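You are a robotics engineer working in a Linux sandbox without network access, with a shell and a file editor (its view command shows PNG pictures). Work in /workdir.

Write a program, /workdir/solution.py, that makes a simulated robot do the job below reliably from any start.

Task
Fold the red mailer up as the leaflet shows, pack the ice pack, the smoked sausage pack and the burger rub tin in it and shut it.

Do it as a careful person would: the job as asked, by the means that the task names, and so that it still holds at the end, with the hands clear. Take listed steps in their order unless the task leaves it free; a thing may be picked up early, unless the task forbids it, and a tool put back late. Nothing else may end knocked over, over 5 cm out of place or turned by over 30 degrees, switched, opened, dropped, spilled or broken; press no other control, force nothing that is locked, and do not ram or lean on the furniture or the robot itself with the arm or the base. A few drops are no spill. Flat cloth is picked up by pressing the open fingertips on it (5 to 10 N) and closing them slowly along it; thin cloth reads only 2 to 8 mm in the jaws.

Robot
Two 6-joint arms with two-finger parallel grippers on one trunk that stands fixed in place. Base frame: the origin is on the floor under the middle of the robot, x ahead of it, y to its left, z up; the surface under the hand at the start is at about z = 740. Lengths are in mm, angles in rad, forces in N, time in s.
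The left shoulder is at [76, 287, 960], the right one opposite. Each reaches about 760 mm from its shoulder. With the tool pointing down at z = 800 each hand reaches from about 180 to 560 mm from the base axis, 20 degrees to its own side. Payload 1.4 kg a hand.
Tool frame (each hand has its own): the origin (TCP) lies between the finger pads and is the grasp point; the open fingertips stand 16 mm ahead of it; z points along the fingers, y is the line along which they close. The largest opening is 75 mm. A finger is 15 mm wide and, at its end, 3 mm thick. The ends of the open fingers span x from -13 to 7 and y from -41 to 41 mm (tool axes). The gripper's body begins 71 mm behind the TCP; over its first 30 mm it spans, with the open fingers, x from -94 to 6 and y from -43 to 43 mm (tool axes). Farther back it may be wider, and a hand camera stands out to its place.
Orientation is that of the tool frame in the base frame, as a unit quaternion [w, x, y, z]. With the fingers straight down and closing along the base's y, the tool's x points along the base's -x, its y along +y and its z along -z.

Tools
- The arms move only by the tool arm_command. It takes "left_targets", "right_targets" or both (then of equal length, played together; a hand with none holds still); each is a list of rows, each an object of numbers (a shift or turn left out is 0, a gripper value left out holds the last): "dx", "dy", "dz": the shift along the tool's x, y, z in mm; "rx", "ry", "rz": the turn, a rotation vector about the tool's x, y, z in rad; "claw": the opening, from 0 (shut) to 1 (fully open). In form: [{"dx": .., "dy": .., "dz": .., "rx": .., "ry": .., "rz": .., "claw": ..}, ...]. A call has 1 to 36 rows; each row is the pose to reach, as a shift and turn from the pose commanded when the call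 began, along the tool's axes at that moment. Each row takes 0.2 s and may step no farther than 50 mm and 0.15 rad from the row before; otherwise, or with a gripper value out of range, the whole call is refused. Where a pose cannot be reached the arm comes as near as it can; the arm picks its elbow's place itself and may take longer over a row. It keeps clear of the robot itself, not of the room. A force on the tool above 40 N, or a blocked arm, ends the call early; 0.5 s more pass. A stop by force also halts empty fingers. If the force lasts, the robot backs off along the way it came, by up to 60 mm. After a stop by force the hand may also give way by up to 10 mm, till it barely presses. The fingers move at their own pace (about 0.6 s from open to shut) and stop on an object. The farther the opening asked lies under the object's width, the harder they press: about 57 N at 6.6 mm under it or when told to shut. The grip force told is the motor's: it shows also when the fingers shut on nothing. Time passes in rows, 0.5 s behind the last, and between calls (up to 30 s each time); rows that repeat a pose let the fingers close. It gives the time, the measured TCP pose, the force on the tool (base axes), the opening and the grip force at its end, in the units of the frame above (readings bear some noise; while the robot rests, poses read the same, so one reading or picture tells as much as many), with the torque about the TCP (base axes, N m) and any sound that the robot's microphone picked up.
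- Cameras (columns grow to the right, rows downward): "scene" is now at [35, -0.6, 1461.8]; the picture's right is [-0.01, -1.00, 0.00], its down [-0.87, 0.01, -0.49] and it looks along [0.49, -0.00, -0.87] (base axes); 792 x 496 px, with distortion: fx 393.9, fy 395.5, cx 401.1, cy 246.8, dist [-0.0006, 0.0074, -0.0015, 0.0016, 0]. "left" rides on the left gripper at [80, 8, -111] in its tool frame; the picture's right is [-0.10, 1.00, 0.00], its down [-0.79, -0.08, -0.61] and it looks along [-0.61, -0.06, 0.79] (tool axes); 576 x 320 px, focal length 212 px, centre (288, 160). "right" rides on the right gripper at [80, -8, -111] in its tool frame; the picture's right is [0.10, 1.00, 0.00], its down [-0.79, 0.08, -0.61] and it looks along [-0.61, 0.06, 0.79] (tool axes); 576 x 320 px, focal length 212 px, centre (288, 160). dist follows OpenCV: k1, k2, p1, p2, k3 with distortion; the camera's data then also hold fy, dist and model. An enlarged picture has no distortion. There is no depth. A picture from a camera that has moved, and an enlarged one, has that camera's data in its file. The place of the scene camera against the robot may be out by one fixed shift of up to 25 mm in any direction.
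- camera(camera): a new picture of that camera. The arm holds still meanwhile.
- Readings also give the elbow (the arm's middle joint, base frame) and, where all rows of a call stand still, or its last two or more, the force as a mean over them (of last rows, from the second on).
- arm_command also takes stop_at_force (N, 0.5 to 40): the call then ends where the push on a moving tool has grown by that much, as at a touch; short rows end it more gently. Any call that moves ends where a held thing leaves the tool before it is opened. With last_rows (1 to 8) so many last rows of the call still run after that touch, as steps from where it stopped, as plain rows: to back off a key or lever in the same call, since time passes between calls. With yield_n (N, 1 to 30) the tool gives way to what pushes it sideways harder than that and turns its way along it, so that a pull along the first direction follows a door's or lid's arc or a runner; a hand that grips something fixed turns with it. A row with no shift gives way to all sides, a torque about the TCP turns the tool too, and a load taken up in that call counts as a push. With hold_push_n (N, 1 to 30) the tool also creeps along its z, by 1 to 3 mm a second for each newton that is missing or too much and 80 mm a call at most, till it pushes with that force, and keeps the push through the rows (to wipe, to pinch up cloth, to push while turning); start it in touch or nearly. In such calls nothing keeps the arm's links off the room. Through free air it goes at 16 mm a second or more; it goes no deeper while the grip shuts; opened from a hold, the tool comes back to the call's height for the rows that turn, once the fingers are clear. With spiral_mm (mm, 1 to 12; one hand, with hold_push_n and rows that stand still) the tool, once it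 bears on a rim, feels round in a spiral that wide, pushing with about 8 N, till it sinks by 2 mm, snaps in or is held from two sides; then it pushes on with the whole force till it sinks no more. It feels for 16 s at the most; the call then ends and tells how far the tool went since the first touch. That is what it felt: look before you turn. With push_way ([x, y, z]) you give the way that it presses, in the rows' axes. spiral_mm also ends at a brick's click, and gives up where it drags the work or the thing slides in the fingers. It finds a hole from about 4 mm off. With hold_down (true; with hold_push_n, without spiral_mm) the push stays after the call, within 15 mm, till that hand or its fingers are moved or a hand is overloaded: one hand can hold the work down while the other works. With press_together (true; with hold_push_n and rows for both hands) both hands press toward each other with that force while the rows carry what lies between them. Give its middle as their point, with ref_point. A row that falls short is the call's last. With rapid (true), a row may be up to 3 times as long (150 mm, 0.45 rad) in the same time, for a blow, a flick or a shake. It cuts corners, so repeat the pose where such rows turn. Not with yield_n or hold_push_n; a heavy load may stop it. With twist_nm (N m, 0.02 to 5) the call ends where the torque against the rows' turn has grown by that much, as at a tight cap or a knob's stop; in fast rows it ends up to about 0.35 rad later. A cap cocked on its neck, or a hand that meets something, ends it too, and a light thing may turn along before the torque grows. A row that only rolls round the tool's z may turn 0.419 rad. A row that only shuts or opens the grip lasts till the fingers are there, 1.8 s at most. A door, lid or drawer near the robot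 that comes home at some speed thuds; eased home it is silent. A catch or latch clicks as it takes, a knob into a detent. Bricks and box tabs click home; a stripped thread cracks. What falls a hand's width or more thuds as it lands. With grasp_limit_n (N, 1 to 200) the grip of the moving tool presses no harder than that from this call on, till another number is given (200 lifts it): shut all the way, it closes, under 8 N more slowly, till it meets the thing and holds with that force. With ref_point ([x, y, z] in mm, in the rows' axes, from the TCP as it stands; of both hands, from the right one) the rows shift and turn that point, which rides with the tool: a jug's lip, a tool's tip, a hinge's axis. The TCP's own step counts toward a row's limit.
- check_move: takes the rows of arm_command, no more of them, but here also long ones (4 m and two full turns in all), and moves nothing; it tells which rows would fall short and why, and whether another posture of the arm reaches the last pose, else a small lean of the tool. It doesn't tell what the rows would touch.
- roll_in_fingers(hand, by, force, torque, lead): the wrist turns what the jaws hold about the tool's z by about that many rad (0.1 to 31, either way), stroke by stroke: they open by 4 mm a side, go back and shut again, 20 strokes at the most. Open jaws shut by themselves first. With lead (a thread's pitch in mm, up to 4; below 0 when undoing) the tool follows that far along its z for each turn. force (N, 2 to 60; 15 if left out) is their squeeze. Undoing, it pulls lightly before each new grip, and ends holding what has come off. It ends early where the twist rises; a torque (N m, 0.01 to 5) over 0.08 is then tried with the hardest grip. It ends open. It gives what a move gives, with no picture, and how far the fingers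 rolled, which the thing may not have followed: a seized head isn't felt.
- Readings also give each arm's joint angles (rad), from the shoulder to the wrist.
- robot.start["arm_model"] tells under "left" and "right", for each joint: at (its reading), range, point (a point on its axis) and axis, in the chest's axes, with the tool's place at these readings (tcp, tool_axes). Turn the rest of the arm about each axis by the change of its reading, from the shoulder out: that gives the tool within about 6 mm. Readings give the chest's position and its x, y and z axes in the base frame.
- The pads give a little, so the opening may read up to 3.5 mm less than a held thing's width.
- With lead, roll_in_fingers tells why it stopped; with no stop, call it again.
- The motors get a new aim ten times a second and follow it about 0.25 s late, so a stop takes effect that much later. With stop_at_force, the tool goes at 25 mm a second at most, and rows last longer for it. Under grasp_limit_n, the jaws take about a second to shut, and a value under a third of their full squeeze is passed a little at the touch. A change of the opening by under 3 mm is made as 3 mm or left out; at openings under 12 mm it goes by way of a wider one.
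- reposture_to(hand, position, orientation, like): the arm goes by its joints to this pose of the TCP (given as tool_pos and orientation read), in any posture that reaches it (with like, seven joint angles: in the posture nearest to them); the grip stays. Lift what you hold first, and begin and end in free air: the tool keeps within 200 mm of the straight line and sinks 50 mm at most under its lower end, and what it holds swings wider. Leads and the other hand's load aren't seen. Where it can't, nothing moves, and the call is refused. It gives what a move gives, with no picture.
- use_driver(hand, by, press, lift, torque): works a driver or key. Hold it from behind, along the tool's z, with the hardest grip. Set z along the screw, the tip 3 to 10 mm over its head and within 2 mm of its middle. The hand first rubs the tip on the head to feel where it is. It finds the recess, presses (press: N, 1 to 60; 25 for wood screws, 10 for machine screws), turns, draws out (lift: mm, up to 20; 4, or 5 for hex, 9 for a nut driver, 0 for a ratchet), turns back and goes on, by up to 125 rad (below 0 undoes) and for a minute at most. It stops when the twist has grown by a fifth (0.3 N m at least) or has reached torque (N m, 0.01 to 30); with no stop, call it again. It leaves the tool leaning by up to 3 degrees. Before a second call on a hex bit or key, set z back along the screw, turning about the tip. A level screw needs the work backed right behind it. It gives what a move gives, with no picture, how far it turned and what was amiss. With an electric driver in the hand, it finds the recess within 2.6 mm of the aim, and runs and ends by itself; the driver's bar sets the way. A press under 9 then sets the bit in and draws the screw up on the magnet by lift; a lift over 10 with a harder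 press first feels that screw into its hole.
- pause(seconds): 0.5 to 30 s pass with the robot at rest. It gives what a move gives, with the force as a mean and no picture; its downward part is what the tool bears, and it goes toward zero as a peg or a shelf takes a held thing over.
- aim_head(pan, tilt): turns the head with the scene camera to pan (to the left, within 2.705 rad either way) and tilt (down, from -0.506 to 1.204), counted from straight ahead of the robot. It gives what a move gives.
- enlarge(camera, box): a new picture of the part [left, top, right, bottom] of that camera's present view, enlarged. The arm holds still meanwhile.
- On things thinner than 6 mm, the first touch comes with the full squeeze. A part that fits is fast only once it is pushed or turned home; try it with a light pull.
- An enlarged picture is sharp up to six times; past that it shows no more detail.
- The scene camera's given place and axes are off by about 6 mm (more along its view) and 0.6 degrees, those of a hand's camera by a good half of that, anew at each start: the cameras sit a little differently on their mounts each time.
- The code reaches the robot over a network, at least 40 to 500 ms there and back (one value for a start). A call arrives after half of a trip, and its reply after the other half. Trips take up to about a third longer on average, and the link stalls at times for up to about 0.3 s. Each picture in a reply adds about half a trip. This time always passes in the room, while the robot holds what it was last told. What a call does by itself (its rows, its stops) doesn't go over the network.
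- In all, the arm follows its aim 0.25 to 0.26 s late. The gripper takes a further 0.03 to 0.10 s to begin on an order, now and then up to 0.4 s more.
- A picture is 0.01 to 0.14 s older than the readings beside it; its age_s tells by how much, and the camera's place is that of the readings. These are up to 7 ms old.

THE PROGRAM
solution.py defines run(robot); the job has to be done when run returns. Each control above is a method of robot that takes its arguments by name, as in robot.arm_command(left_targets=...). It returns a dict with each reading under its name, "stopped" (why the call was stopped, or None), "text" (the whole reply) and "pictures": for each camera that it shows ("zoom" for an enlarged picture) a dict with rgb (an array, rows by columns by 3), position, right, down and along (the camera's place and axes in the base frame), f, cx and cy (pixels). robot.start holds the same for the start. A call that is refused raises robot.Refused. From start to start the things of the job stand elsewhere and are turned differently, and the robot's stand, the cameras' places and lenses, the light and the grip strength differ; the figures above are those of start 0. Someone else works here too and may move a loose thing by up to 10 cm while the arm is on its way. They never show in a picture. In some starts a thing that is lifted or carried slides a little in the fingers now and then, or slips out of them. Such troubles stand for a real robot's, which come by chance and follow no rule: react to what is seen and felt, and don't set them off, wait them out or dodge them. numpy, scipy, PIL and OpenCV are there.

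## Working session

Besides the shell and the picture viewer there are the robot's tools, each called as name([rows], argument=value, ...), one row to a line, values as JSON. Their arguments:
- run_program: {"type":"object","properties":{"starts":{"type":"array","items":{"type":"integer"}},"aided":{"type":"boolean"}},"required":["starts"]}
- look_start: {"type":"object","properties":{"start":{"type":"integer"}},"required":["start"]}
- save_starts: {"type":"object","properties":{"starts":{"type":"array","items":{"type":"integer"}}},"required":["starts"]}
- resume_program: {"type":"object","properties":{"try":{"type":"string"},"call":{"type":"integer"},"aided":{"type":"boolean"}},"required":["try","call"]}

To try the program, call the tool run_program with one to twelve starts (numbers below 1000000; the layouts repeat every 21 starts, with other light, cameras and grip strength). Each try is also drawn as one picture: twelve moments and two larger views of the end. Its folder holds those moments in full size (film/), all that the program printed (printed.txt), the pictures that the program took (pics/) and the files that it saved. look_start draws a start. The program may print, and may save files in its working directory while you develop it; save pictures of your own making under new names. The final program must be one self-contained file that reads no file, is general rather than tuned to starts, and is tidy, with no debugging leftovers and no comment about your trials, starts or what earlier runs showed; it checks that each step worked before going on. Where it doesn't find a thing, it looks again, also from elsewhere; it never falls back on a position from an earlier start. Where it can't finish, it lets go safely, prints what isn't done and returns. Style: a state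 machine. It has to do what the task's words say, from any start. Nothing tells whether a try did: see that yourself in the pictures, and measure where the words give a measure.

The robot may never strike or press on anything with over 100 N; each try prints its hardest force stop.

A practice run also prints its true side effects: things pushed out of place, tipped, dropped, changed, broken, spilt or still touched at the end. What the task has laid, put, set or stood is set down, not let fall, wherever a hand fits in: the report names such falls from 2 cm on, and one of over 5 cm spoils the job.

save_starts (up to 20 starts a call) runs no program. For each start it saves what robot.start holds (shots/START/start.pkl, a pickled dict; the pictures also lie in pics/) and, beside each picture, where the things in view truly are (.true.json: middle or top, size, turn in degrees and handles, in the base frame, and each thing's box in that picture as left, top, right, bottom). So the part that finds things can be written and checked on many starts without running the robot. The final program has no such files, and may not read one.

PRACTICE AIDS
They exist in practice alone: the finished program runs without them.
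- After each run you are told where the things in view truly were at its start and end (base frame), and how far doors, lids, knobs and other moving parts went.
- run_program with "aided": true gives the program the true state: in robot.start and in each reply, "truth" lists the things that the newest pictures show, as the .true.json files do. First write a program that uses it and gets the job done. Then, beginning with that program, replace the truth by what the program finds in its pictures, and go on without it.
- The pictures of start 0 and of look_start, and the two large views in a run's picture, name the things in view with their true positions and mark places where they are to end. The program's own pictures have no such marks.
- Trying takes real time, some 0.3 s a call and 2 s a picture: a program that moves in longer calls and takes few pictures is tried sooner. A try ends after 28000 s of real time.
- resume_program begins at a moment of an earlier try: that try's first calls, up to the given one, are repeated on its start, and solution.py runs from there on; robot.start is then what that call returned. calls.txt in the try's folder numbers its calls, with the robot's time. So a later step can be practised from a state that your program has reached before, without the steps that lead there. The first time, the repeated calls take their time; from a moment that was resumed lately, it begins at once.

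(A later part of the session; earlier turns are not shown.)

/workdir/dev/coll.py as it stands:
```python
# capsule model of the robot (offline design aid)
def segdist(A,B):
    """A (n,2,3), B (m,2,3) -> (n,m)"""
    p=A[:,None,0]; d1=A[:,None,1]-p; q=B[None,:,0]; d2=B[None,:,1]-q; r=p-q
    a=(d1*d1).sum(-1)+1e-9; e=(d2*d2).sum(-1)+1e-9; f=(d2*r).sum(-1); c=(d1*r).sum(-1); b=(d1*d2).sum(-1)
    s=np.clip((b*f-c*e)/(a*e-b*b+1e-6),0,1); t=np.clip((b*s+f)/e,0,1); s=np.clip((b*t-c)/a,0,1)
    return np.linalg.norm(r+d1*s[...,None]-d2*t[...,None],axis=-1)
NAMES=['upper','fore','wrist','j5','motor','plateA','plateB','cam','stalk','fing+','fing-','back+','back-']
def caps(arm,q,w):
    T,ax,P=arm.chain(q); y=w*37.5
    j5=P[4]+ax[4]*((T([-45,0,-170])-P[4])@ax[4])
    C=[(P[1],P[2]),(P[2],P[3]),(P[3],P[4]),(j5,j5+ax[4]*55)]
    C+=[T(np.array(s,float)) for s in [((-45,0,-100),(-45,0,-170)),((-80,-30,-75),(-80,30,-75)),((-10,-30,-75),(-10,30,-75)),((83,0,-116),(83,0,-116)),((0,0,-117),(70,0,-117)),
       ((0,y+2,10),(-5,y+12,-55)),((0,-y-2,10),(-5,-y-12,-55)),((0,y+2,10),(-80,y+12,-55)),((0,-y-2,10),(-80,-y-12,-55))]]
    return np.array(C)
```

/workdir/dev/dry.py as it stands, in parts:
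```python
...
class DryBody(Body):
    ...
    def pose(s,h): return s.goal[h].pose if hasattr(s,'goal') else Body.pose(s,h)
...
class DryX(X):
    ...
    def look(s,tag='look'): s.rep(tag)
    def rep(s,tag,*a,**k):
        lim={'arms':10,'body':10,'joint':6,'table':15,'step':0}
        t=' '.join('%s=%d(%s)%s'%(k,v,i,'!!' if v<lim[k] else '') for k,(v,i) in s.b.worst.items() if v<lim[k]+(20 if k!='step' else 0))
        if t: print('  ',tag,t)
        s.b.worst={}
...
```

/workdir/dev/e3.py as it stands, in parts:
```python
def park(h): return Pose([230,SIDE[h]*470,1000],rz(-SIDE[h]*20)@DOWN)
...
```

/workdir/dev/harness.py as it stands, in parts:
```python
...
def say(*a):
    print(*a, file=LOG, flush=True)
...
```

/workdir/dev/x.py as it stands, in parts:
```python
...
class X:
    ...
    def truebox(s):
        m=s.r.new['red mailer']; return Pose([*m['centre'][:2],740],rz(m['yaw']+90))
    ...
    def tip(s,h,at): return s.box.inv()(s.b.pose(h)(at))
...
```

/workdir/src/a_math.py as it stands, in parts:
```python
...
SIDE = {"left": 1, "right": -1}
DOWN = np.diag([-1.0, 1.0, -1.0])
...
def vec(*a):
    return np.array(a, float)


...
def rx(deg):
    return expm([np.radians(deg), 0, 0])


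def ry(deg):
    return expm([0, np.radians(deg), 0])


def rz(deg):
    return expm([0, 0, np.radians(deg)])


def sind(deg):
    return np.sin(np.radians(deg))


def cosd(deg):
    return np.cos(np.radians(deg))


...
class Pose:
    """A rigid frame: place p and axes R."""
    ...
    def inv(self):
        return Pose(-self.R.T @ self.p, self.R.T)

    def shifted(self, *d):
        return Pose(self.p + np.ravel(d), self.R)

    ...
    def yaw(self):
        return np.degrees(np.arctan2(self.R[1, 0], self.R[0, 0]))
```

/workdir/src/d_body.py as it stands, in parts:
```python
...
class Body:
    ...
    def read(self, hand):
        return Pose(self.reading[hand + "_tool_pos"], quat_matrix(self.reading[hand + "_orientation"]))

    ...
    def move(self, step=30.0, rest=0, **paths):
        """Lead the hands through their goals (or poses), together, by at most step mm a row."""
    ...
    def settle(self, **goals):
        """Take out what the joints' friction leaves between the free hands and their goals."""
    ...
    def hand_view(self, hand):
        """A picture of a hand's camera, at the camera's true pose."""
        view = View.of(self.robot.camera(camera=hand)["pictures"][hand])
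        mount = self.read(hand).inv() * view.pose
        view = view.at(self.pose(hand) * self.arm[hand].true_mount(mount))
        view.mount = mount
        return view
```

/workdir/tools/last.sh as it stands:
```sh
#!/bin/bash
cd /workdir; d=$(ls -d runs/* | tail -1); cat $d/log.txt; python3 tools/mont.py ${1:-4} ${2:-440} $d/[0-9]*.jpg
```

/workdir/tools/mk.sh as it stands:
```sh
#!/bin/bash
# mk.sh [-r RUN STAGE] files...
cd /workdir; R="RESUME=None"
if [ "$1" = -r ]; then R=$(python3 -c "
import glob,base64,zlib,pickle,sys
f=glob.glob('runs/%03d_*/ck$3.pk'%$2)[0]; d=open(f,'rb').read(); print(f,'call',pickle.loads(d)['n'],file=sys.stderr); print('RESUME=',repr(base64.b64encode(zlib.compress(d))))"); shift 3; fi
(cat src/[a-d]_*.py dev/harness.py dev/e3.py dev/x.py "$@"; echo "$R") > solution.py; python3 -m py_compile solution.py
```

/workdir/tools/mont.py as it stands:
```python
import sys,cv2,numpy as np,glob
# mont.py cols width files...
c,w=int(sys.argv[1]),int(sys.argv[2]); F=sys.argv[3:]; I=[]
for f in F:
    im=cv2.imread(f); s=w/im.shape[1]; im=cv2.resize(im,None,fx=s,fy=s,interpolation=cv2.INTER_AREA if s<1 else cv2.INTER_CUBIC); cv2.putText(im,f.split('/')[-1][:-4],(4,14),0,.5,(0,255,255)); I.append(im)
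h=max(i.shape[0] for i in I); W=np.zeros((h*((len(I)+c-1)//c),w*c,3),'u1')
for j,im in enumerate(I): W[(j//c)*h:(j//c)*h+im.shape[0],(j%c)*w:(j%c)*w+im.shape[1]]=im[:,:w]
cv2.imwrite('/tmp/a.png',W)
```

View /tmp/a.png

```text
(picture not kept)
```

```bash
cd /workdir
cat > dev/s2.py <<'E'

UP=vec(0,0,1)
def home(x,*hs):
    x.b.move(45,**{h:[x.b.goal[h].pose.shifted(0,SIDE[h]*40,50),park(h)] for h in hs})
def hold(x,h,p,R,w,F=15,at=(6,0,16)):
    x.b.move(40,**{h:[x.T(vec(*p)+[0,0,110],R,at,w),x.T(vec(*p)+[0,0,12],R,at)]})
    x.b.move(8,rest=1,**{h:[x.T(vec(*p)+[0,0,2],R,at),x.T(vec(*p)+[0,0,2],R,at,F=(0,0,-F))]}); x.rep('hold',h,at,None)
def unhold(x,h,up=(0,0,100)):
    g=x.b.goal[h].pose; x.b.move(10,**{h:[g,g.shifted(0,0,8)]}); x.b.move(30,**{h:g.shifted(x.box.R@up)})
def angle(x,name): return x.r.T[name]['now'] if not hasattr(x,'dry') else 30
def pry(x,h,hinge,out,L,R,at,name,top=45,f=3.5,d=2.5):
    b,T=x.b,x.T; hinge,out=vec(*hinge),vec(*out)
    way=lambda a: out*cosd(a)+UP*sind(a)
    P=lambda a,r,z=0,f=0,d=0: T(hinge+r*way(a)+UP*z,R,at,75,-f*way(a)-d*UP)
    for k in range(4):
        b.move(40,**{h:[P(0,L+8,z=70),P(0,L+4,z=9)]}); b.settle(**{h:b.goal[h].pose})
        b.move(5,rest=1,**{h:[P(0,L+4,z=1),P(0,L+4,z=1,d=5)]}); x.rep('touch',h,at,None); z=x.tip(h,at)[2]
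        b.move(5,rest=2,**{h:[P(0,L+4,z=z,d=d),P(0,L,z=z,d=d,f=f)]}); x.rep('push',h,at,None)
        b.move(12,**{h:[P(a,L,z=z,f=f) for a in (10,20)]+[T(hinge+out*L*cosd(top)+UP*25,R,at,75,-out*1.)]}); x.rep('pry',h,at)
        b.move(20,**{h:[T(hinge+out*(L+12)+UP*25,R,at),T(hinge+out*(L+12)+UP*70,R,at)]}); x.rep('rel',h,at)
        if angle(x,name)>6: return
def s_wing(x):
    hold(x,'left',(150,45,0),ry(-28)@DOWN,75)
    pry(x,'right',(203,-97.5,0),(0,-1,0),58.3,rx(8)@ry(-24)@DOWN,(6,-37.5,16),'right lid wing')
    unhold(x,'left')
def s_sides(x):
    hold(x,'left',(0,40,0),rx(-20)@rz(-90)@DOWN,75)
    pry(x,'right',(0,-183,0),(0,-1,0),65.8,rx(8)@DOWN,(0,-37.5,16),'right inner wall',50)
    unhold(x,'left',(0,120,90))
    hold(x,'right',(0,-40,0),rx(20)@rz(90)@DOWN,75)
    pry(x,'left',(0,183,0),(0,1,0),65.8,rx(-8)@DOWN,(0,37.5,16),'left inner wall',50)
    unhold(x,'right',(0,-120,90)); home(x,'left','right'); x.look()
def s_back(x):
    b,T=x.b,x.T
    hold(x,'left',(-25,35,0),rz(-50)@ry(-32)@DOWN,75)
    at=(6,0,16); Ra=lambda a: rz(-30*np.clip((85-a)/50,0,1))@rx(58)@DOWN; s=110
    P=lambda a,v=-88,f=0: T([66.5+s*cosd(a)+3*sind(a),v,s*sind(a)-5*cosd(a)],Ra(a),at,0,(-f*sind(a),0,f*cosd(a)))
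    b.move(40,right=[T([185,-190,100],Ra(0),at,0),T([185,-170,4],Ra(0),at,0)]); x.rep('pre','right',at)
    b.move(10,right=[T([185,-112,3],Ra(0),at,0),T([180,-88,12],Ra(0),at,0,(0,1,.5))]); x.rep('in','right',at)
    b.move(12,right=[P(28,-88,.7)]); x.rep('under','right',at)
    b.move(15,right=[P(a,f=.8) for a in (40,55,70)]); x.rep('a70','right',at)
    b.move(15,right=[P(a,f=.7) for a in (85,100,110)]); x.rep('a110','right',at,'scene')
    b.move(15,right=[P(90),P(75,-100),P(70,-200)]); x.rep('rel','right',at,'scene')
    unhold(x,'left',(-20,30,90)); home(x,'left','right'); x.look()
STAGES=[s_wing,s_sides,s_back]
E
python3 dev/dry.py "392 21 9,400 0 0" dev/s2.py; python3 - <<'E'
import json,glob
n=set()
for f in glob.glob('/workdir/shots/*/pics/*.true.json'):
    d=json.load(open(f)); d=d if isinstance(d,list) else d.get('things',d)
    for t in d: n.add(t['name'])
print(sorted(n))
E
```

```text
box 392 21 9
   hold joint=11(l4)
  FAIL s_wing the right arm is too short ['le "<string>", line 16, in pry', 'e "<string>", line 60, in move']
   rows 33 calls 3
box 400 0 0
   hold joint=11(l4)
   touch joint=11(r4)
   pry joint=21(r3)
   rel joint=22(r3)
   look joint=8(r4)
   hold joint=11(l4)
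   pre joint=8(r4) table=10(rknuckle)!!
   in table=9(rknuckle)!!
   under table=27(rknuckle)
   look joint=5(r4)!!
   rows 330 calls 40
['burger rub tin', 'ice pack', 'red mailer', 'red mailer back wall', 'red mailer front wall', 'red mailer inside', 'red mailer left back ear', 'red mailer left front ear', 'red mailer left inner wall', 'red mailer left lid wing', 'red mailer left outer wall', 'red mailer left wall top', 'red mailer lid', 'red mailer right back ear', 'red mailer right front ear', 'red mailer right inner wall', 'red mailer right lid wing', 'red mailer right outer wall', 'red mailer right wall top', 'red mailer tuck flap', 'smoked sausage pack']
```

```bash
cd /workdir; python3 - <<'E'
s=open('dev/s2.py').read()
s=s.replace("def s_wing(x):","""def drag(x,goal,h='right',F=7):
    b=x.b; R=rz(-SIDE[h]*45)@DOWN; at=(0,0,16); p=vec(-10,SIDE[h]*30,2)
    hold(x,h,p*[1,1,0],R,75,F,at)
    way=goal.p-x.box.p; way=way/max(np.linalg.norm(way),10)
    x.box=goal; b.move(15,rest=1,**{h:x.T(p,R,at,F=goal.R.T@way*2-UP*F)}); x.rep('drag',h,at,None)
    unhold(x,h); home(x,h); x.look()
def s_drag(x): drag(x,Pose([375,0,740],rz(0)))
def s_wing(x):""").replace("STAGES=[s_wing","STAGES=[s_drag,s_wing").replace("rx(8)@ry(-24)@DOWN","rx(8)@ry(-27)@DOWN").replace("rx(58)","rx(54)")
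open('dev/s2.py','w').write(s)
E
python3 dev/dry.py "392 21 9" dev/s2.py; tools/mk.sh dev/q5.py dev/s2.py
```

```text
box 392 21 9
   hold joint=10(r4)
   look joint=8(r4)
   hold joint=11(l4)
   touch joint=11(r4)
   look joint=8(r4)
   hold joint=10(l4)
   pre joint=8(r4) table=14(rknuckle)!!
   in table=13(rknuckle)!!
   under table=31(rknuckle)
   look joint=6(r4)
   rows 373 calls 46
```

run_program(starts=[5], aided=true)

```text
start 5: the program ran to its end; ended at 274 s after 256 calls; force stops 0; side effects: none; picture: runs/024_start5/film.png
truly, at the start (base frame, mm): red mailer middle [392.0, 21.0, 741.0], turned -81.0 degrees; ice pack middle [523.0, -243.0, 749.0], turned 84.0 degrees; red mailer inside top [396.0, 22.0, 743.0], turned -81.0 degrees; smoked sausage pack middle [309.0, 390.0, 749.0], turned 0.0 degrees; burger rub tin middle [394.0, -354.0, 749.0], turned -58.0 degrees; red mailer right front ear middle [317.0, -128.0, 741.0], turned to -0.0 degrees (shut 90.0, open 0.0); red mailer right wall top middle [422.0, -156.0, 741.0], turned to 0.0 degrees (shut 90.0, open 0.0); red mailer right inner wall middle [428.0, -192.0, 741.0], turned to 0.0 degrees (shut 90.0, open 0.0); red mailer right outer wall middle [416.0, -119.0, 741.0], turned to 0.0 degrees (shut 90.0, open 0.0); red mailer left front ear middle [272.0, 138.0, 741.0], turned to -0.0 degrees (shut 90.0, open 0.0); red mailer left outer wall middle [369.0, 162.0, 741.0], turned to 0.0 degrees (shut 90.0, open 0.0); red mailer left wall top middle [363.0, 199.0, 741.0], turned to 0.0 degrees (shut 90.0, open 0.0); red mailer right back ear middle [513.0, -96.0, 741.0], turned to 0.0 degrees (shut 90.0, open 0.0); red mailer front wall middle [293.0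, 5.0, 741.0], turned to 0.0 degrees (shut 90.0, open 0.0); red mailer left inner wall middle [357.0, 235.0, 741.0], turned to 0.0 degrees (shut 90.0, open 0.0); red mailer left back ear middle [468.0, 171.0, 741.0], turned to 0.0 degrees (shut 90.0, open 0.0)
truly, at the end (base frame, mm): red mailer middle [384.0, 24.0, 741.0], turned -79.0 degrees; ice pack middle [523.0, -243.0, 749.0], turned 84.0 degrees; red mailer inside top [388.0, 25.0, 743.0], turned -79.0 degrees; smoked sausage pack middle [309.0, 390.0, 749.0], turned 0.0 degrees; burger rub tin middle [394.0, -354.0, 749.0], turned -58.0 degrees; red mailer left inner wall middle [343.0, 237.0, 742.0], turned to 0.4 degrees (shut 90.0, open 0.0); red mailer left wall top middle [350.0, 201.0, 742.0], turned to 0.2 degrees (shut 90.0, open 0.0); red mailer right inner wall middle [425.0, -188.0, 742.0], turned to 0.7 degrees (shut 90.0, open 0.0); red mailer right front ear middle [312.0, -127.0, 742.0], turned to 0.0 degrees (shut 90.0, open 0.0); red mailer left outer wall middle [357.0, 164.0, 742.0], turned to 0.0 degrees (shut 90.0, open 0.0); red mailer left front ear middle [261.0, 138.0, 742.0], turned to 0.0 degrees (shut 90.0, open 0.0); red mailer right wall top middle [418.0, -152.0, 742.0], turned to 0.5 degrees (shut 90.0, open 0.0)
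truly, parts that move: red mailer right front ear turns from 90 (shut) to 0 (open) degrees: -0 at the start, -0 to -0 on the way, 0 at the end; red mailer right wall top turns from 90 (shut) to 0 (open) degrees: 0 at the start, 0 to 4.7 on the way, 0.5 at the end; red mailer right inner wall turns from 90 (shut) to 0 (open) degrees: 0 at the start, 0 to 4.3 on the way, 0.7 at the end; red mailer right outer wall turns from 90 (shut) to 0 (open) degrees: 0 at the start, 0 to 5.4 on the way, 0 at the end; red mailer left front ear turns from 90 (shut) to 0 (open) degrees: -0 at the start, -0 to -0 on the way, 0 at the end; red mailer left outer wall turns from 90 (shut) to 0 (open) degrees: 0 at the start, 0 to 5.4 on the way, 0 at the end; red mailer left wall top turns from 90 (shut) to 0 (open) degrees: 0 at the start, 0 to 5.6 on the way, 0.2 at the end; red mailer right back ear turns from 90 (shut) to 0 (open) degrees: 0 at the start, 0 to 0 on the way, 0 at the end
```

```bash
cd /workdir; tools/last.sh 5 380
```

```text
9 hold tip [-10.6 -28.7   3. ] goal [-10. -30.   2.] F [1.1 0.  7.1] w 75/0 | 
11 drag tip [-10.6 -29.4   3.3] goal [-10. -30.   2.] F [4.8 2.2 7.4] w 75/0 | 
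18 look |  box [382.0, 21.0, 742.0] 8 tilt 0
== checkpoint 1 call 18 t 21.9
22 hold tip [146.2  47.4  -0.2] goal [150.  45.   2.] F [ 0.9 -1.3 14.7] w 75/0 | 
32 touch tip [ 198.6 -160.1   -1.8] goal [ 203.  -159.8    1. ] F [-5.  -2.3  5.9] w 75/0 | 
34 push tip [ 198.6 -155.3   -0.7] goal [ 203.  -155.8   -1.8] F [-3.2 -4.2  2.7] w 75/0 | 
37 pry tip [ 201.4 -134.3   21.4] goal [ 203.  -138.7   25. ] F [-4.7 -1.1 -2.3] w 75/0 |  box [382.0, 21.0, 742.0] 8 tilt 0
40 rel tip [ 200.8 -166.8   62.6] goal [ 203.  -167.8   70. ] F [-2.6 -0.2 -1. ] w 75/0 |  box [382.0, 21.0, 742.0] 8 tilt 0
48 touch tip [ 198.9 -160.5   -1.6] goal [ 203.  -159.8    1. ] F [ 0.3 -0.2  5.3] w 75/0 | 
50 push tip [ 198.7 -154.9   -0.7] goal [ 203.  -155.8   -1.6] F [-2.3 -3.6  2.9] w 75/0 | 
53 pry tip [ 201.9 -135.6   23.1] goal [ 203.  -138.7   25. ] F [11.7  2.4 -1.4] w 75/0 |  box [382.0, 21.0, 742.0] 8 tilt 0
56 rel tip [ 201.7 -168.    63.4] goal [ 203.  -167.8   70. ] F [ 1.3  0.5 -1.3] w 75/0 |  box [382.0, 21.0, 742.0] 8 tilt 0
64 touch tip [ 199.1 -159.7   -1.8] goal [ 203.  -159.8    1. ] F [-2.6 -0.9  4.3] w 75/0 | 
66 push tip [ 199.1 -154.7   -0.7] goal [ 203.  -155.8   -1.8] F [-2.7 -3.9  2.9] w 75/0 | 
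69 pry tip [ 201.2 -133.4   21. ] goal [ 203.  -138.7   25. ] F [-9.9 -1.8  0. ] w 75/0 |  box [382.0, 21.0, 742.0] 8 tilt 0
72 rel tip [ 202.3 -168.5   64.2] goal [ 203.  -167.8   70. ] F [ 2.8  1.5 -0.9] w 75/0 |  box [382.0, 21.0, 742.0] 8 tilt 0
82 touch tip [ 198.5 -160.8   -1.6] goal [ 203.  -159.8    1. ] F [-1.9 -0.8  5. ] w 75/0 | 
84 push tip [ 198.7 -157.1   -0.5] goal [ 203.  -155.8   -1.6] F [ 1.7 -3.8  1.8] w 75/0 | 
87 pry tip [ 202.  -132.3   25.7] goal [ 203.  -138.7   25. ] F [-11.2  -3.5  -0.4] w 75/0 |  box [382.0, 21.0, 742.0] 8 tilt 0
90 rel tip [ 201.8 -168.8   65.7] goal [ 203.  -167.8   70. ] F [ 3.4  0.1 -1.5] w 75/0 |  box [382.0, 21.0, 742.0] 8 tilt 0
== checkpoint 2 call 94 t 98.0
98 hold tip [-0.7 43.   1.2] goal [-0. 40.  2.] F [ 1.   0.1 14. ] w 75/0 | 
106 touch tip [  -0.9 -253.6   -0.6] goal [   0.  -252.8    1. ] F [ 1.2 -0.3  4. ] w 75/0 | 
108 push tip [  -1.2 -245.    -0.2] goal [   0.  -248.8   -0.6] F [-1.2 -3.1  2.2] w 75/0 | 
111 pry tip [  -1.3 -242.8   21.9] goal [   0.  -225.3   25. ] F [-2.5 -4.8 -0.1] w 75/0 | RIwall=4 ROwall=4 RWtop=4 box [382.0, 21.0, 741.0] 8 tilt 0
114 rel tip [  -0.8 -263.9   65.3] goal [   0.  -260.8   70. ] F [-1.1 -0.4 -1.2] w 75/0 |  box [382.0, 21.0, 741.0] 8 tilt 0
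120 touch tip [   1.  -254.6   -0.6] goal [   0.  -252.8    1. ] F [-1.9 -0.1  3.6] w 75/0 | 
122 push tip [   1.3 -249.7   -0.5] goal [   0.  -248.8   -0.6] F [-0.7 -4.5  3.2] w 75/0 | 
125 pry tip [   1.  -242.6   21.4] goal [   0.  -225.3   25. ] F [ 2.5 -4.   0.3] w 75/0 | RIwall=4 ROwall=4 RWtop=4 box [382.0, 21.0, 741.0] 8 tilt 0
128 rel tip [  -2.7 -264.    67.8] goal [   0.  -260.8   70. ] F [-0.5  0.1 -0.6] w 75/0 |  box [382.0, 21.0, 741.0] 8 tilt 0
136 touch tip [   0.6 -254.6   -0.4] goal [   0.  -252.8    1. ] F [-0.5  0.1  3.7] w 75/0 | 
138 push tip [   0.8 -251.3   -0.5] goal [   0.  -248.8   -0.4] F [-0.5 -3.4  3.4] w 75/0 | 
141 pry tip [  -0.6 -242.3   21.5] goal [   0.  -225.3   25. ] F [-5.9 -5.4  0.6] w 75/0 | RIwall=4 ROwall=5 RWtop=4 box [382.0, 21.0, 741.0] 8 tilt 0
144 rel tip [  -2.8 -264.    68.1] goal [   0.  -260.8   70. ] F [-0.6 -0.3 -1.9] w 75/0 |  box [382.0, 21.0, 741.0] 8 tilt 0
150 touch tip [   0.  -254.4   -0.7] goal [   0.  -252.8    1. ] F [-1.3 -0.3  3.9] w 75/0 | 
152 push tip [  -0.1 -244.9   -0.4] goal [   0.  -248.8   -0.7] F [-0.5 -2.6  1.6] w 75/0 | 
155 pry tip [  -0.2 -242.9   20.4] goal [   0.  -225.3   25. ] F [-0.6 -4.5 -0.9] w 75/0 | RIwall=3 ROwall=4 RWtop=4 box [382.0, 21.0, 741.0] 8 tilt 0
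158 rel tip [  -2.5 -265.4   67.2] goal [   0.  -260.8   70. ] F [-1.7  0.5 -1.9] w 75/0 |  box [382.0, 21.0, 741.0] 8 tilt 0
166 hold tip [ -0.3 -41.5   1.3] goal [  0. -40.   2.] F [ 1.7  0.5 15.9] w 75/0 | 
170 touch tip [  1.  253.    0.1] goal [ -0.  252.8   1. ] F [-0.1  0.4  4.6] w 75/0 | 
172 push tip [ -0.  246.1   0.2] goal [ -0.  248.8   0.1] F [-1.   3.5  1.9] w 75/1 | 
175 pry tip [ -0.5 242.9  23.3] goal [ -0.  225.3  25. ] F [ 0.6  5.1 -0.5] w 75/0 | LIwall=4 LOwall=4 LWtop=5 box [382.0, 21.0, 741.0] 8 tilt 0
178 rel tip [ -0.8 261.9  67.2] goal [  0.  260.8  70. ] F [ 0.3 -0.2 -1.8] w 75/0 |  box [382.0, 21.0, 741.0] 8 tilt 0
184 touch tip [  0.6 255.3   0.1] goal [ -0.  252.8   1. ] F [ 0.8 -0.   3.8] w 75/0 | 
186 push tip [ -0.9 247.4   0.1] goal [ -0.  248.8   0.1] F [-1.3  2.7  4.4] w 75/0 | 
189 pry tip [ -1.5 243.1  22.6] goal [ -0.  225.3  25. ] F [ 4.   4.6 -2. ] w 75/0 | LIwall=4 LOwall=4 LWtop=4 box [382.0, 21.0, 741.0] 8 tilt 0
192 rel tip [ -0.6 263.4  66.9] goal [  0.  260.8  70. ] F [-0.2 -1.  -1.4] w 75/0 |  box [382.0, 21.0, 741.0] 8 tilt 0
198 touch tip [  0.  254.5   0.2] goal [ -0.  252.8   1. ] F [0.4 0.2 3.9] w 75/0 | 
200 push tip [ -0.8 247.    0.4] goal [ -0.  248.8   0.2] F [-0.9  3.6  3. ] w 75/0 | 
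203 pry tip [ -1.3 242.3  25.3] goal [ -0.  225.3  25. ] F [0.4 5.4 0.3] w 75/0 | LIwall=5 LOwall=5 LWtop=5 box [382.0, 21.0, 741.0] 8 tilt 0
206 rel tip [ -0.2 262.6  68.4] goal [  0.  260.8  70. ] F [ 0.4 -0.2 -1.7] w 75/0 |  box [382.0, 21.0, 741.0] 8 tilt 0
212 touch tip [  0.6 254.2  -0. ] goal [ -0.  252.8   1. ] F [2.  0.6 3.6] w 75/0 | 
214 push tip [ -0.6 246.1   0.4] goal [ -0.  248.8  -0. ] F [-1.8  3.5  2.2] w 75/0 | 
217 pry tip [ -0.9 242.6  24.9] goal [ -0.  225.3  25. ] F [-3.1  5.7  1. ] w 75/0 | LIwall=4 LOwall=5 LWtop=5 box [382.0, 21.0, 741.0] 8 tilt 0
220 rel tip [ -2.4 263.2  68.2] goal [  0.  260.8  70. ] F [ 0.7 -0.5 -3.3] w 75/0 |  box [382.0, 21.0, 741.0] 8 tilt 0
227 look |  box [382.0, 21.0, 742.0] 8 tilt 0
== checkpoint 3 call 227 t 235.8
231 hold tip [-26.2  38.2   0.2] goal [-25.  35.   2.] F [ 1.1 -1.4 14.5] w 75/0 | 
234 pre tip [ 187.3 -169.3    5.1] goal [ 185. -170.    4.] F [ 1.5 -0.9  0.8] w 0/44 |  box [381.0, 21.0, 741.0] 8 tilt 0
237 in tip [176.9 -86.7  10.3] goal [180. -88.  12.] F [ 4.  -0.4 -1.2] w 0/43 |  box [384.0, 25.0, 741.0] 11 tilt 0
240 under tip [164.2 -88.2  46.8] goal [165.  -88.   47.2] F [ 4.6 -0.1 -1.2] w 0/43 |  box [384.0, 25.0, 741.0] 11 tilt 0
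243 a70 tip [103.1 -88.3 103.7] goal [106.9 -88.  101.7] F [-6.5  1.9  0.7] w 0/44 |  box [384.0, 25.0, 741.0] 11 tilt 0
246 a110 tip [ 28.  -89.   99.8] goal [ 31.7 -88.  105.1] F [ 3.4 -0.7 -1.4] w 0/43 |  box [384.0, 25.0, 741.0] 11 tilt 0
249 rel tip [ 106.8 -200.4  104.5] goal [ 106.9 -200.   101.7] F [-4.6  1.7 -0.5] w 0/43 |  box [384.0, 25.0, 741.0] 11 tilt 0
256 look |  box [384.0, 24.0, 741.0] 11 tilt 0
== checkpoint 4 call 256 t 273.0
```

```bash
cd /workdir; d=runs/024_start5; python3 tools/mont.py 3 500 $d/036_pry.jpg $d/110_pry.jpg $d/236_in.jpg
cat > dev/e10.py <<'E'
def s_dr(x):
    b=x.b; h='right'
    for k,(name,R,at,w,F,step) in enumerate([('v3',DOWN,(0,0,16),75,3,10),('v7',DOWN,(0,0,16),75,7,10),('v15',DOWN,(0,0,16),75,15,10),('y30',ry(-30)@DOWN,(6,0,16),75,6,10),('y-20',rz(90)@ry(20)@DOWN,(-6,0,16),75,6,10),
          ('x45',rx(45)@DOWN,(0,-3,16),0,5,10),('slow',DOWN,(0,0,16),75,6,2.5),('fast',DOWN,(0,0,16),75,6,40)]):
        p=vec(-10,-30,2); d=vec(0,-30 if k%2==0 else 30,0)
        b.move(40,right=[x.T(p+[0,0,40],R,at,w),x.T(p+[0,0,10],R,at)]); b.move(8,rest=1,right=[x.T(p,R,at),x.T(p,R,at,F=(0,0,-F))])
        b.hand_view(h); t0=x.truebox(); p0=b.pose(h)(at)
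        b.move(step,rest=1,right=x.T(p+d,R,at,F=d/30*F*.5-UP*F)); b.hand_view(h); t1=x.truebox(); p1=b.pose(h)(at)
        say(name,'hand',p1-p0,'z',p1[2]-740,'box',t1.p-t0.p,t1.yaw()-t0.yaw(),b.reading['right_wrist_force'])
        x.box=x.box0*x.true0.inv()*t1
        b.move(15,right=b.pose(h).shifted(0,0,30))
STAGES=[s_dr]
E
tools/mk.sh dev/q5.py dev/s2.py dev/e10.py
```

```text
(no output)
```

View /tmp/a.png

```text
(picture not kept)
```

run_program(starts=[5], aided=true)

```text
start 5: the program ran to its end; ended at 92 s after 85 calls; force stops 0; side effects: none; picture: runs/025_start5/film.png
truly, at the start (base frame, mm): red mailer middle [392.0, 21.0, 741.0], turned -81.0 degrees; ice pack middle [523.0, -243.0, 749.0], turned 84.0 degrees; red mailer inside top [396.0, 22.0, 743.0], turned -81.0 degrees; smoked sausage pack middle [309.0, 390.0, 749.0], turned 0.0 degrees; burger rub tin middle [394.0, -354.0, 749.0], turned -58.0 degrees; red mailer right front ear middle [317.0, -128.0, 741.0], turned to -0.0 degrees (shut 90.0, open 0.0); red mailer right wall top middle [422.0, -156.0, 741.0], turned to 0.0 degrees (shut 90.0, open 0.0); red mailer right inner wall middle [428.0, -192.0, 741.0], turned to 0.0 degrees (shut 90.0, open 0.0); red mailer right outer wall middle [416.0, -119.0, 741.0], turned to 0.0 degrees (shut 90.0, open 0.0); red mailer left front ear middle [272.0, 138.0, 741.0], turned to -0.0 degrees (shut 90.0, open 0.0); red mailer left outer wall middle [369.0, 162.0, 741.0], turned to 0.0 degrees (shut 90.0, open 0.0); red mailer left wall top middle [363.0, 199.0, 741.0], turned to 0.0 degrees (shut 90.0, open 0.0); red mailer right back ear middle [513.0, -96.0, 741.0], turned to 0.0 degrees (shut 90.0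, open 0.0); red mailer front wall middle [293.0, 5.0, 741.0], turned to 0.0 degrees (shut 90.0, open 0.0); red mailer left inner wall middle [357.0, 235.0, 741.0], turned to 0.0 degrees (shut 90.0, open 0.0); red mailer left back ear middle [468.0, 171.0, 741.0], turned to 0.0 degrees (shut 90.0, open 0.0)
truly, at the end (base frame, mm): red mailer middle [390.0, 15.0, 742.0], turned -82.0 degrees; ice pack middle [526.0, -244.0, 749.0], turned 84.0 degrees; red mailer inside top [394.0, 16.0, 743.0], turned -82.0 degrees; smoked sausage pack middle [309.0, 390.0, 749.0], turned 0.0 degrees; burger rub tin middle [394.0, -354.0, 749.0], turned -58.0 degrees; red mailer front wall middle [291.0, 1.0, 742.0], turned to 0.0 degrees (shut 90.0, open 0.0); red mailer back wall middle [490.0, 29.0, 742.0], turned to -0.0 degrees (shut 90.0, open 0.0); red mailer right outer wall middle [410.0, -126.0, 742.0], turned to 0.0 degrees (shut 90.0, open 0.0); red mailer right front ear middle [311.0, -133.0, 742.0], turned to 0.0 degrees (shut 90.0, open 0.0); red mailer right back ear middle [507.0, -104.0, 742.0], turned to 0.0 degrees (shut 90.0, open 0.0); red mailer right wall top middle [415.0, -163.0, 742.0], turned to 0.0 degrees (shut 90.0, open 0.0); red mailer left outer wall middle [370.0, 156.0, 742.0], turned to 0.0 degrees (shut 90.0, open 0.0); red mailer left front ear middle [273.0, 135.0, 742.0], turned to 0.0 degrees (shut 90.0, open 0.0); red mailer left back ear middle [469.0, 163.0, 742.0], turned to 0.1 degrees (shut 90.0, open 0.0); red mailer right inner wall middle [421.0, -199.0, 742.0], turned to 0.0 degrees (shut 90.0, open 0.0); red mailer left wall top middle [364.0, 193.0, 742.0], turned to -0.0 degrees (shut 90.0, open 0.0)
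truly, parts that move: red mailer right front ear turns from 90 (shut) to 0 (open) degrees: -0 at the start, -0 to -0 on the way, 0 at the end; red mailer right wall top turns from 90 (shut) to 0 (open) degrees: 0 at the start, 0 to 0 on the way, 0 at the end; red mailer right inner wall turns from 90 (shut) to 0 (open) degrees: 0 at the start, 0 to 0 on the way, 0 at the end; red mailer right outer wall turns from 90 (shut) to 0 (open) degrees: 0 at the start, 0 to 0 on the way, 0 at the end; red mailer left front ear turns from 90 (shut) to 0 (open) degrees: -0 at the start, -0 to -0 on the way, 0 at the end; red mailer left outer wall turns from 90 (shut) to 0 (open) degrees: 0 at the start, 0 to 0 on the way, 0 at the end; red mailer left wall top turns from 90 (shut) to 0 (open) degrees: 0 at the start, 0 to 0 on the way, -0 at the end; red mailer right back ear turns from 90 (shut) to 0 (open) degrees: 0 at the start, 0 to 0 on the way, 0 at the end
```

```bash
cd /workdir; cat $(ls -d runs/* | tail -1)/log.txt
```

```text
v3 hand [  5.4 -27.5  -0.3] z 2.970661585771495 box [  1. -12.   0.] 1.0 [1.3, 2.6, 3.4]
v7 hand [-5.3 33.6  0.5] z 3.241477251200763 box [-3. 22.  0.] 0.0 [5.8, 3.4, 6.2]
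v15 hand [  9.4 -37.1  -0.2] z 1.2561111753665273 box [  7. -27.   0.] 0.0 [-2.9, 4.1, 14.5]
y30 hand [-7.3 30.3  0.2] z 3.2873473145731396 box [-2. 18.  0.] -1.0 [-1.0, -2.6, 4.1]
y-20 hand [  3.2 -31.9   0.3] z 3.8243157371208554 box [  1. -25.   0.] 1.0 [0.3, 4.2, 5.5]
x45 hand [-5.9 28.7  0.6] z 1.1820190239797057 box [-4. 25.  0.] -1.0 [-1.0, -1.6, 4.1]
slow hand [  6.1 -29.   -0.5] z 2.2144685003931954 box [  3. -21.   0.] 0.0 [-2.4, 2.2, 6.9]
fast hand [-5.2 31.8 -0. ] z 2.7477370889633903 box [-3. 20.  0.] -1.0 [0.2, -3.2, 7.4]
== checkpoint 1 call 85 t 91.7
```

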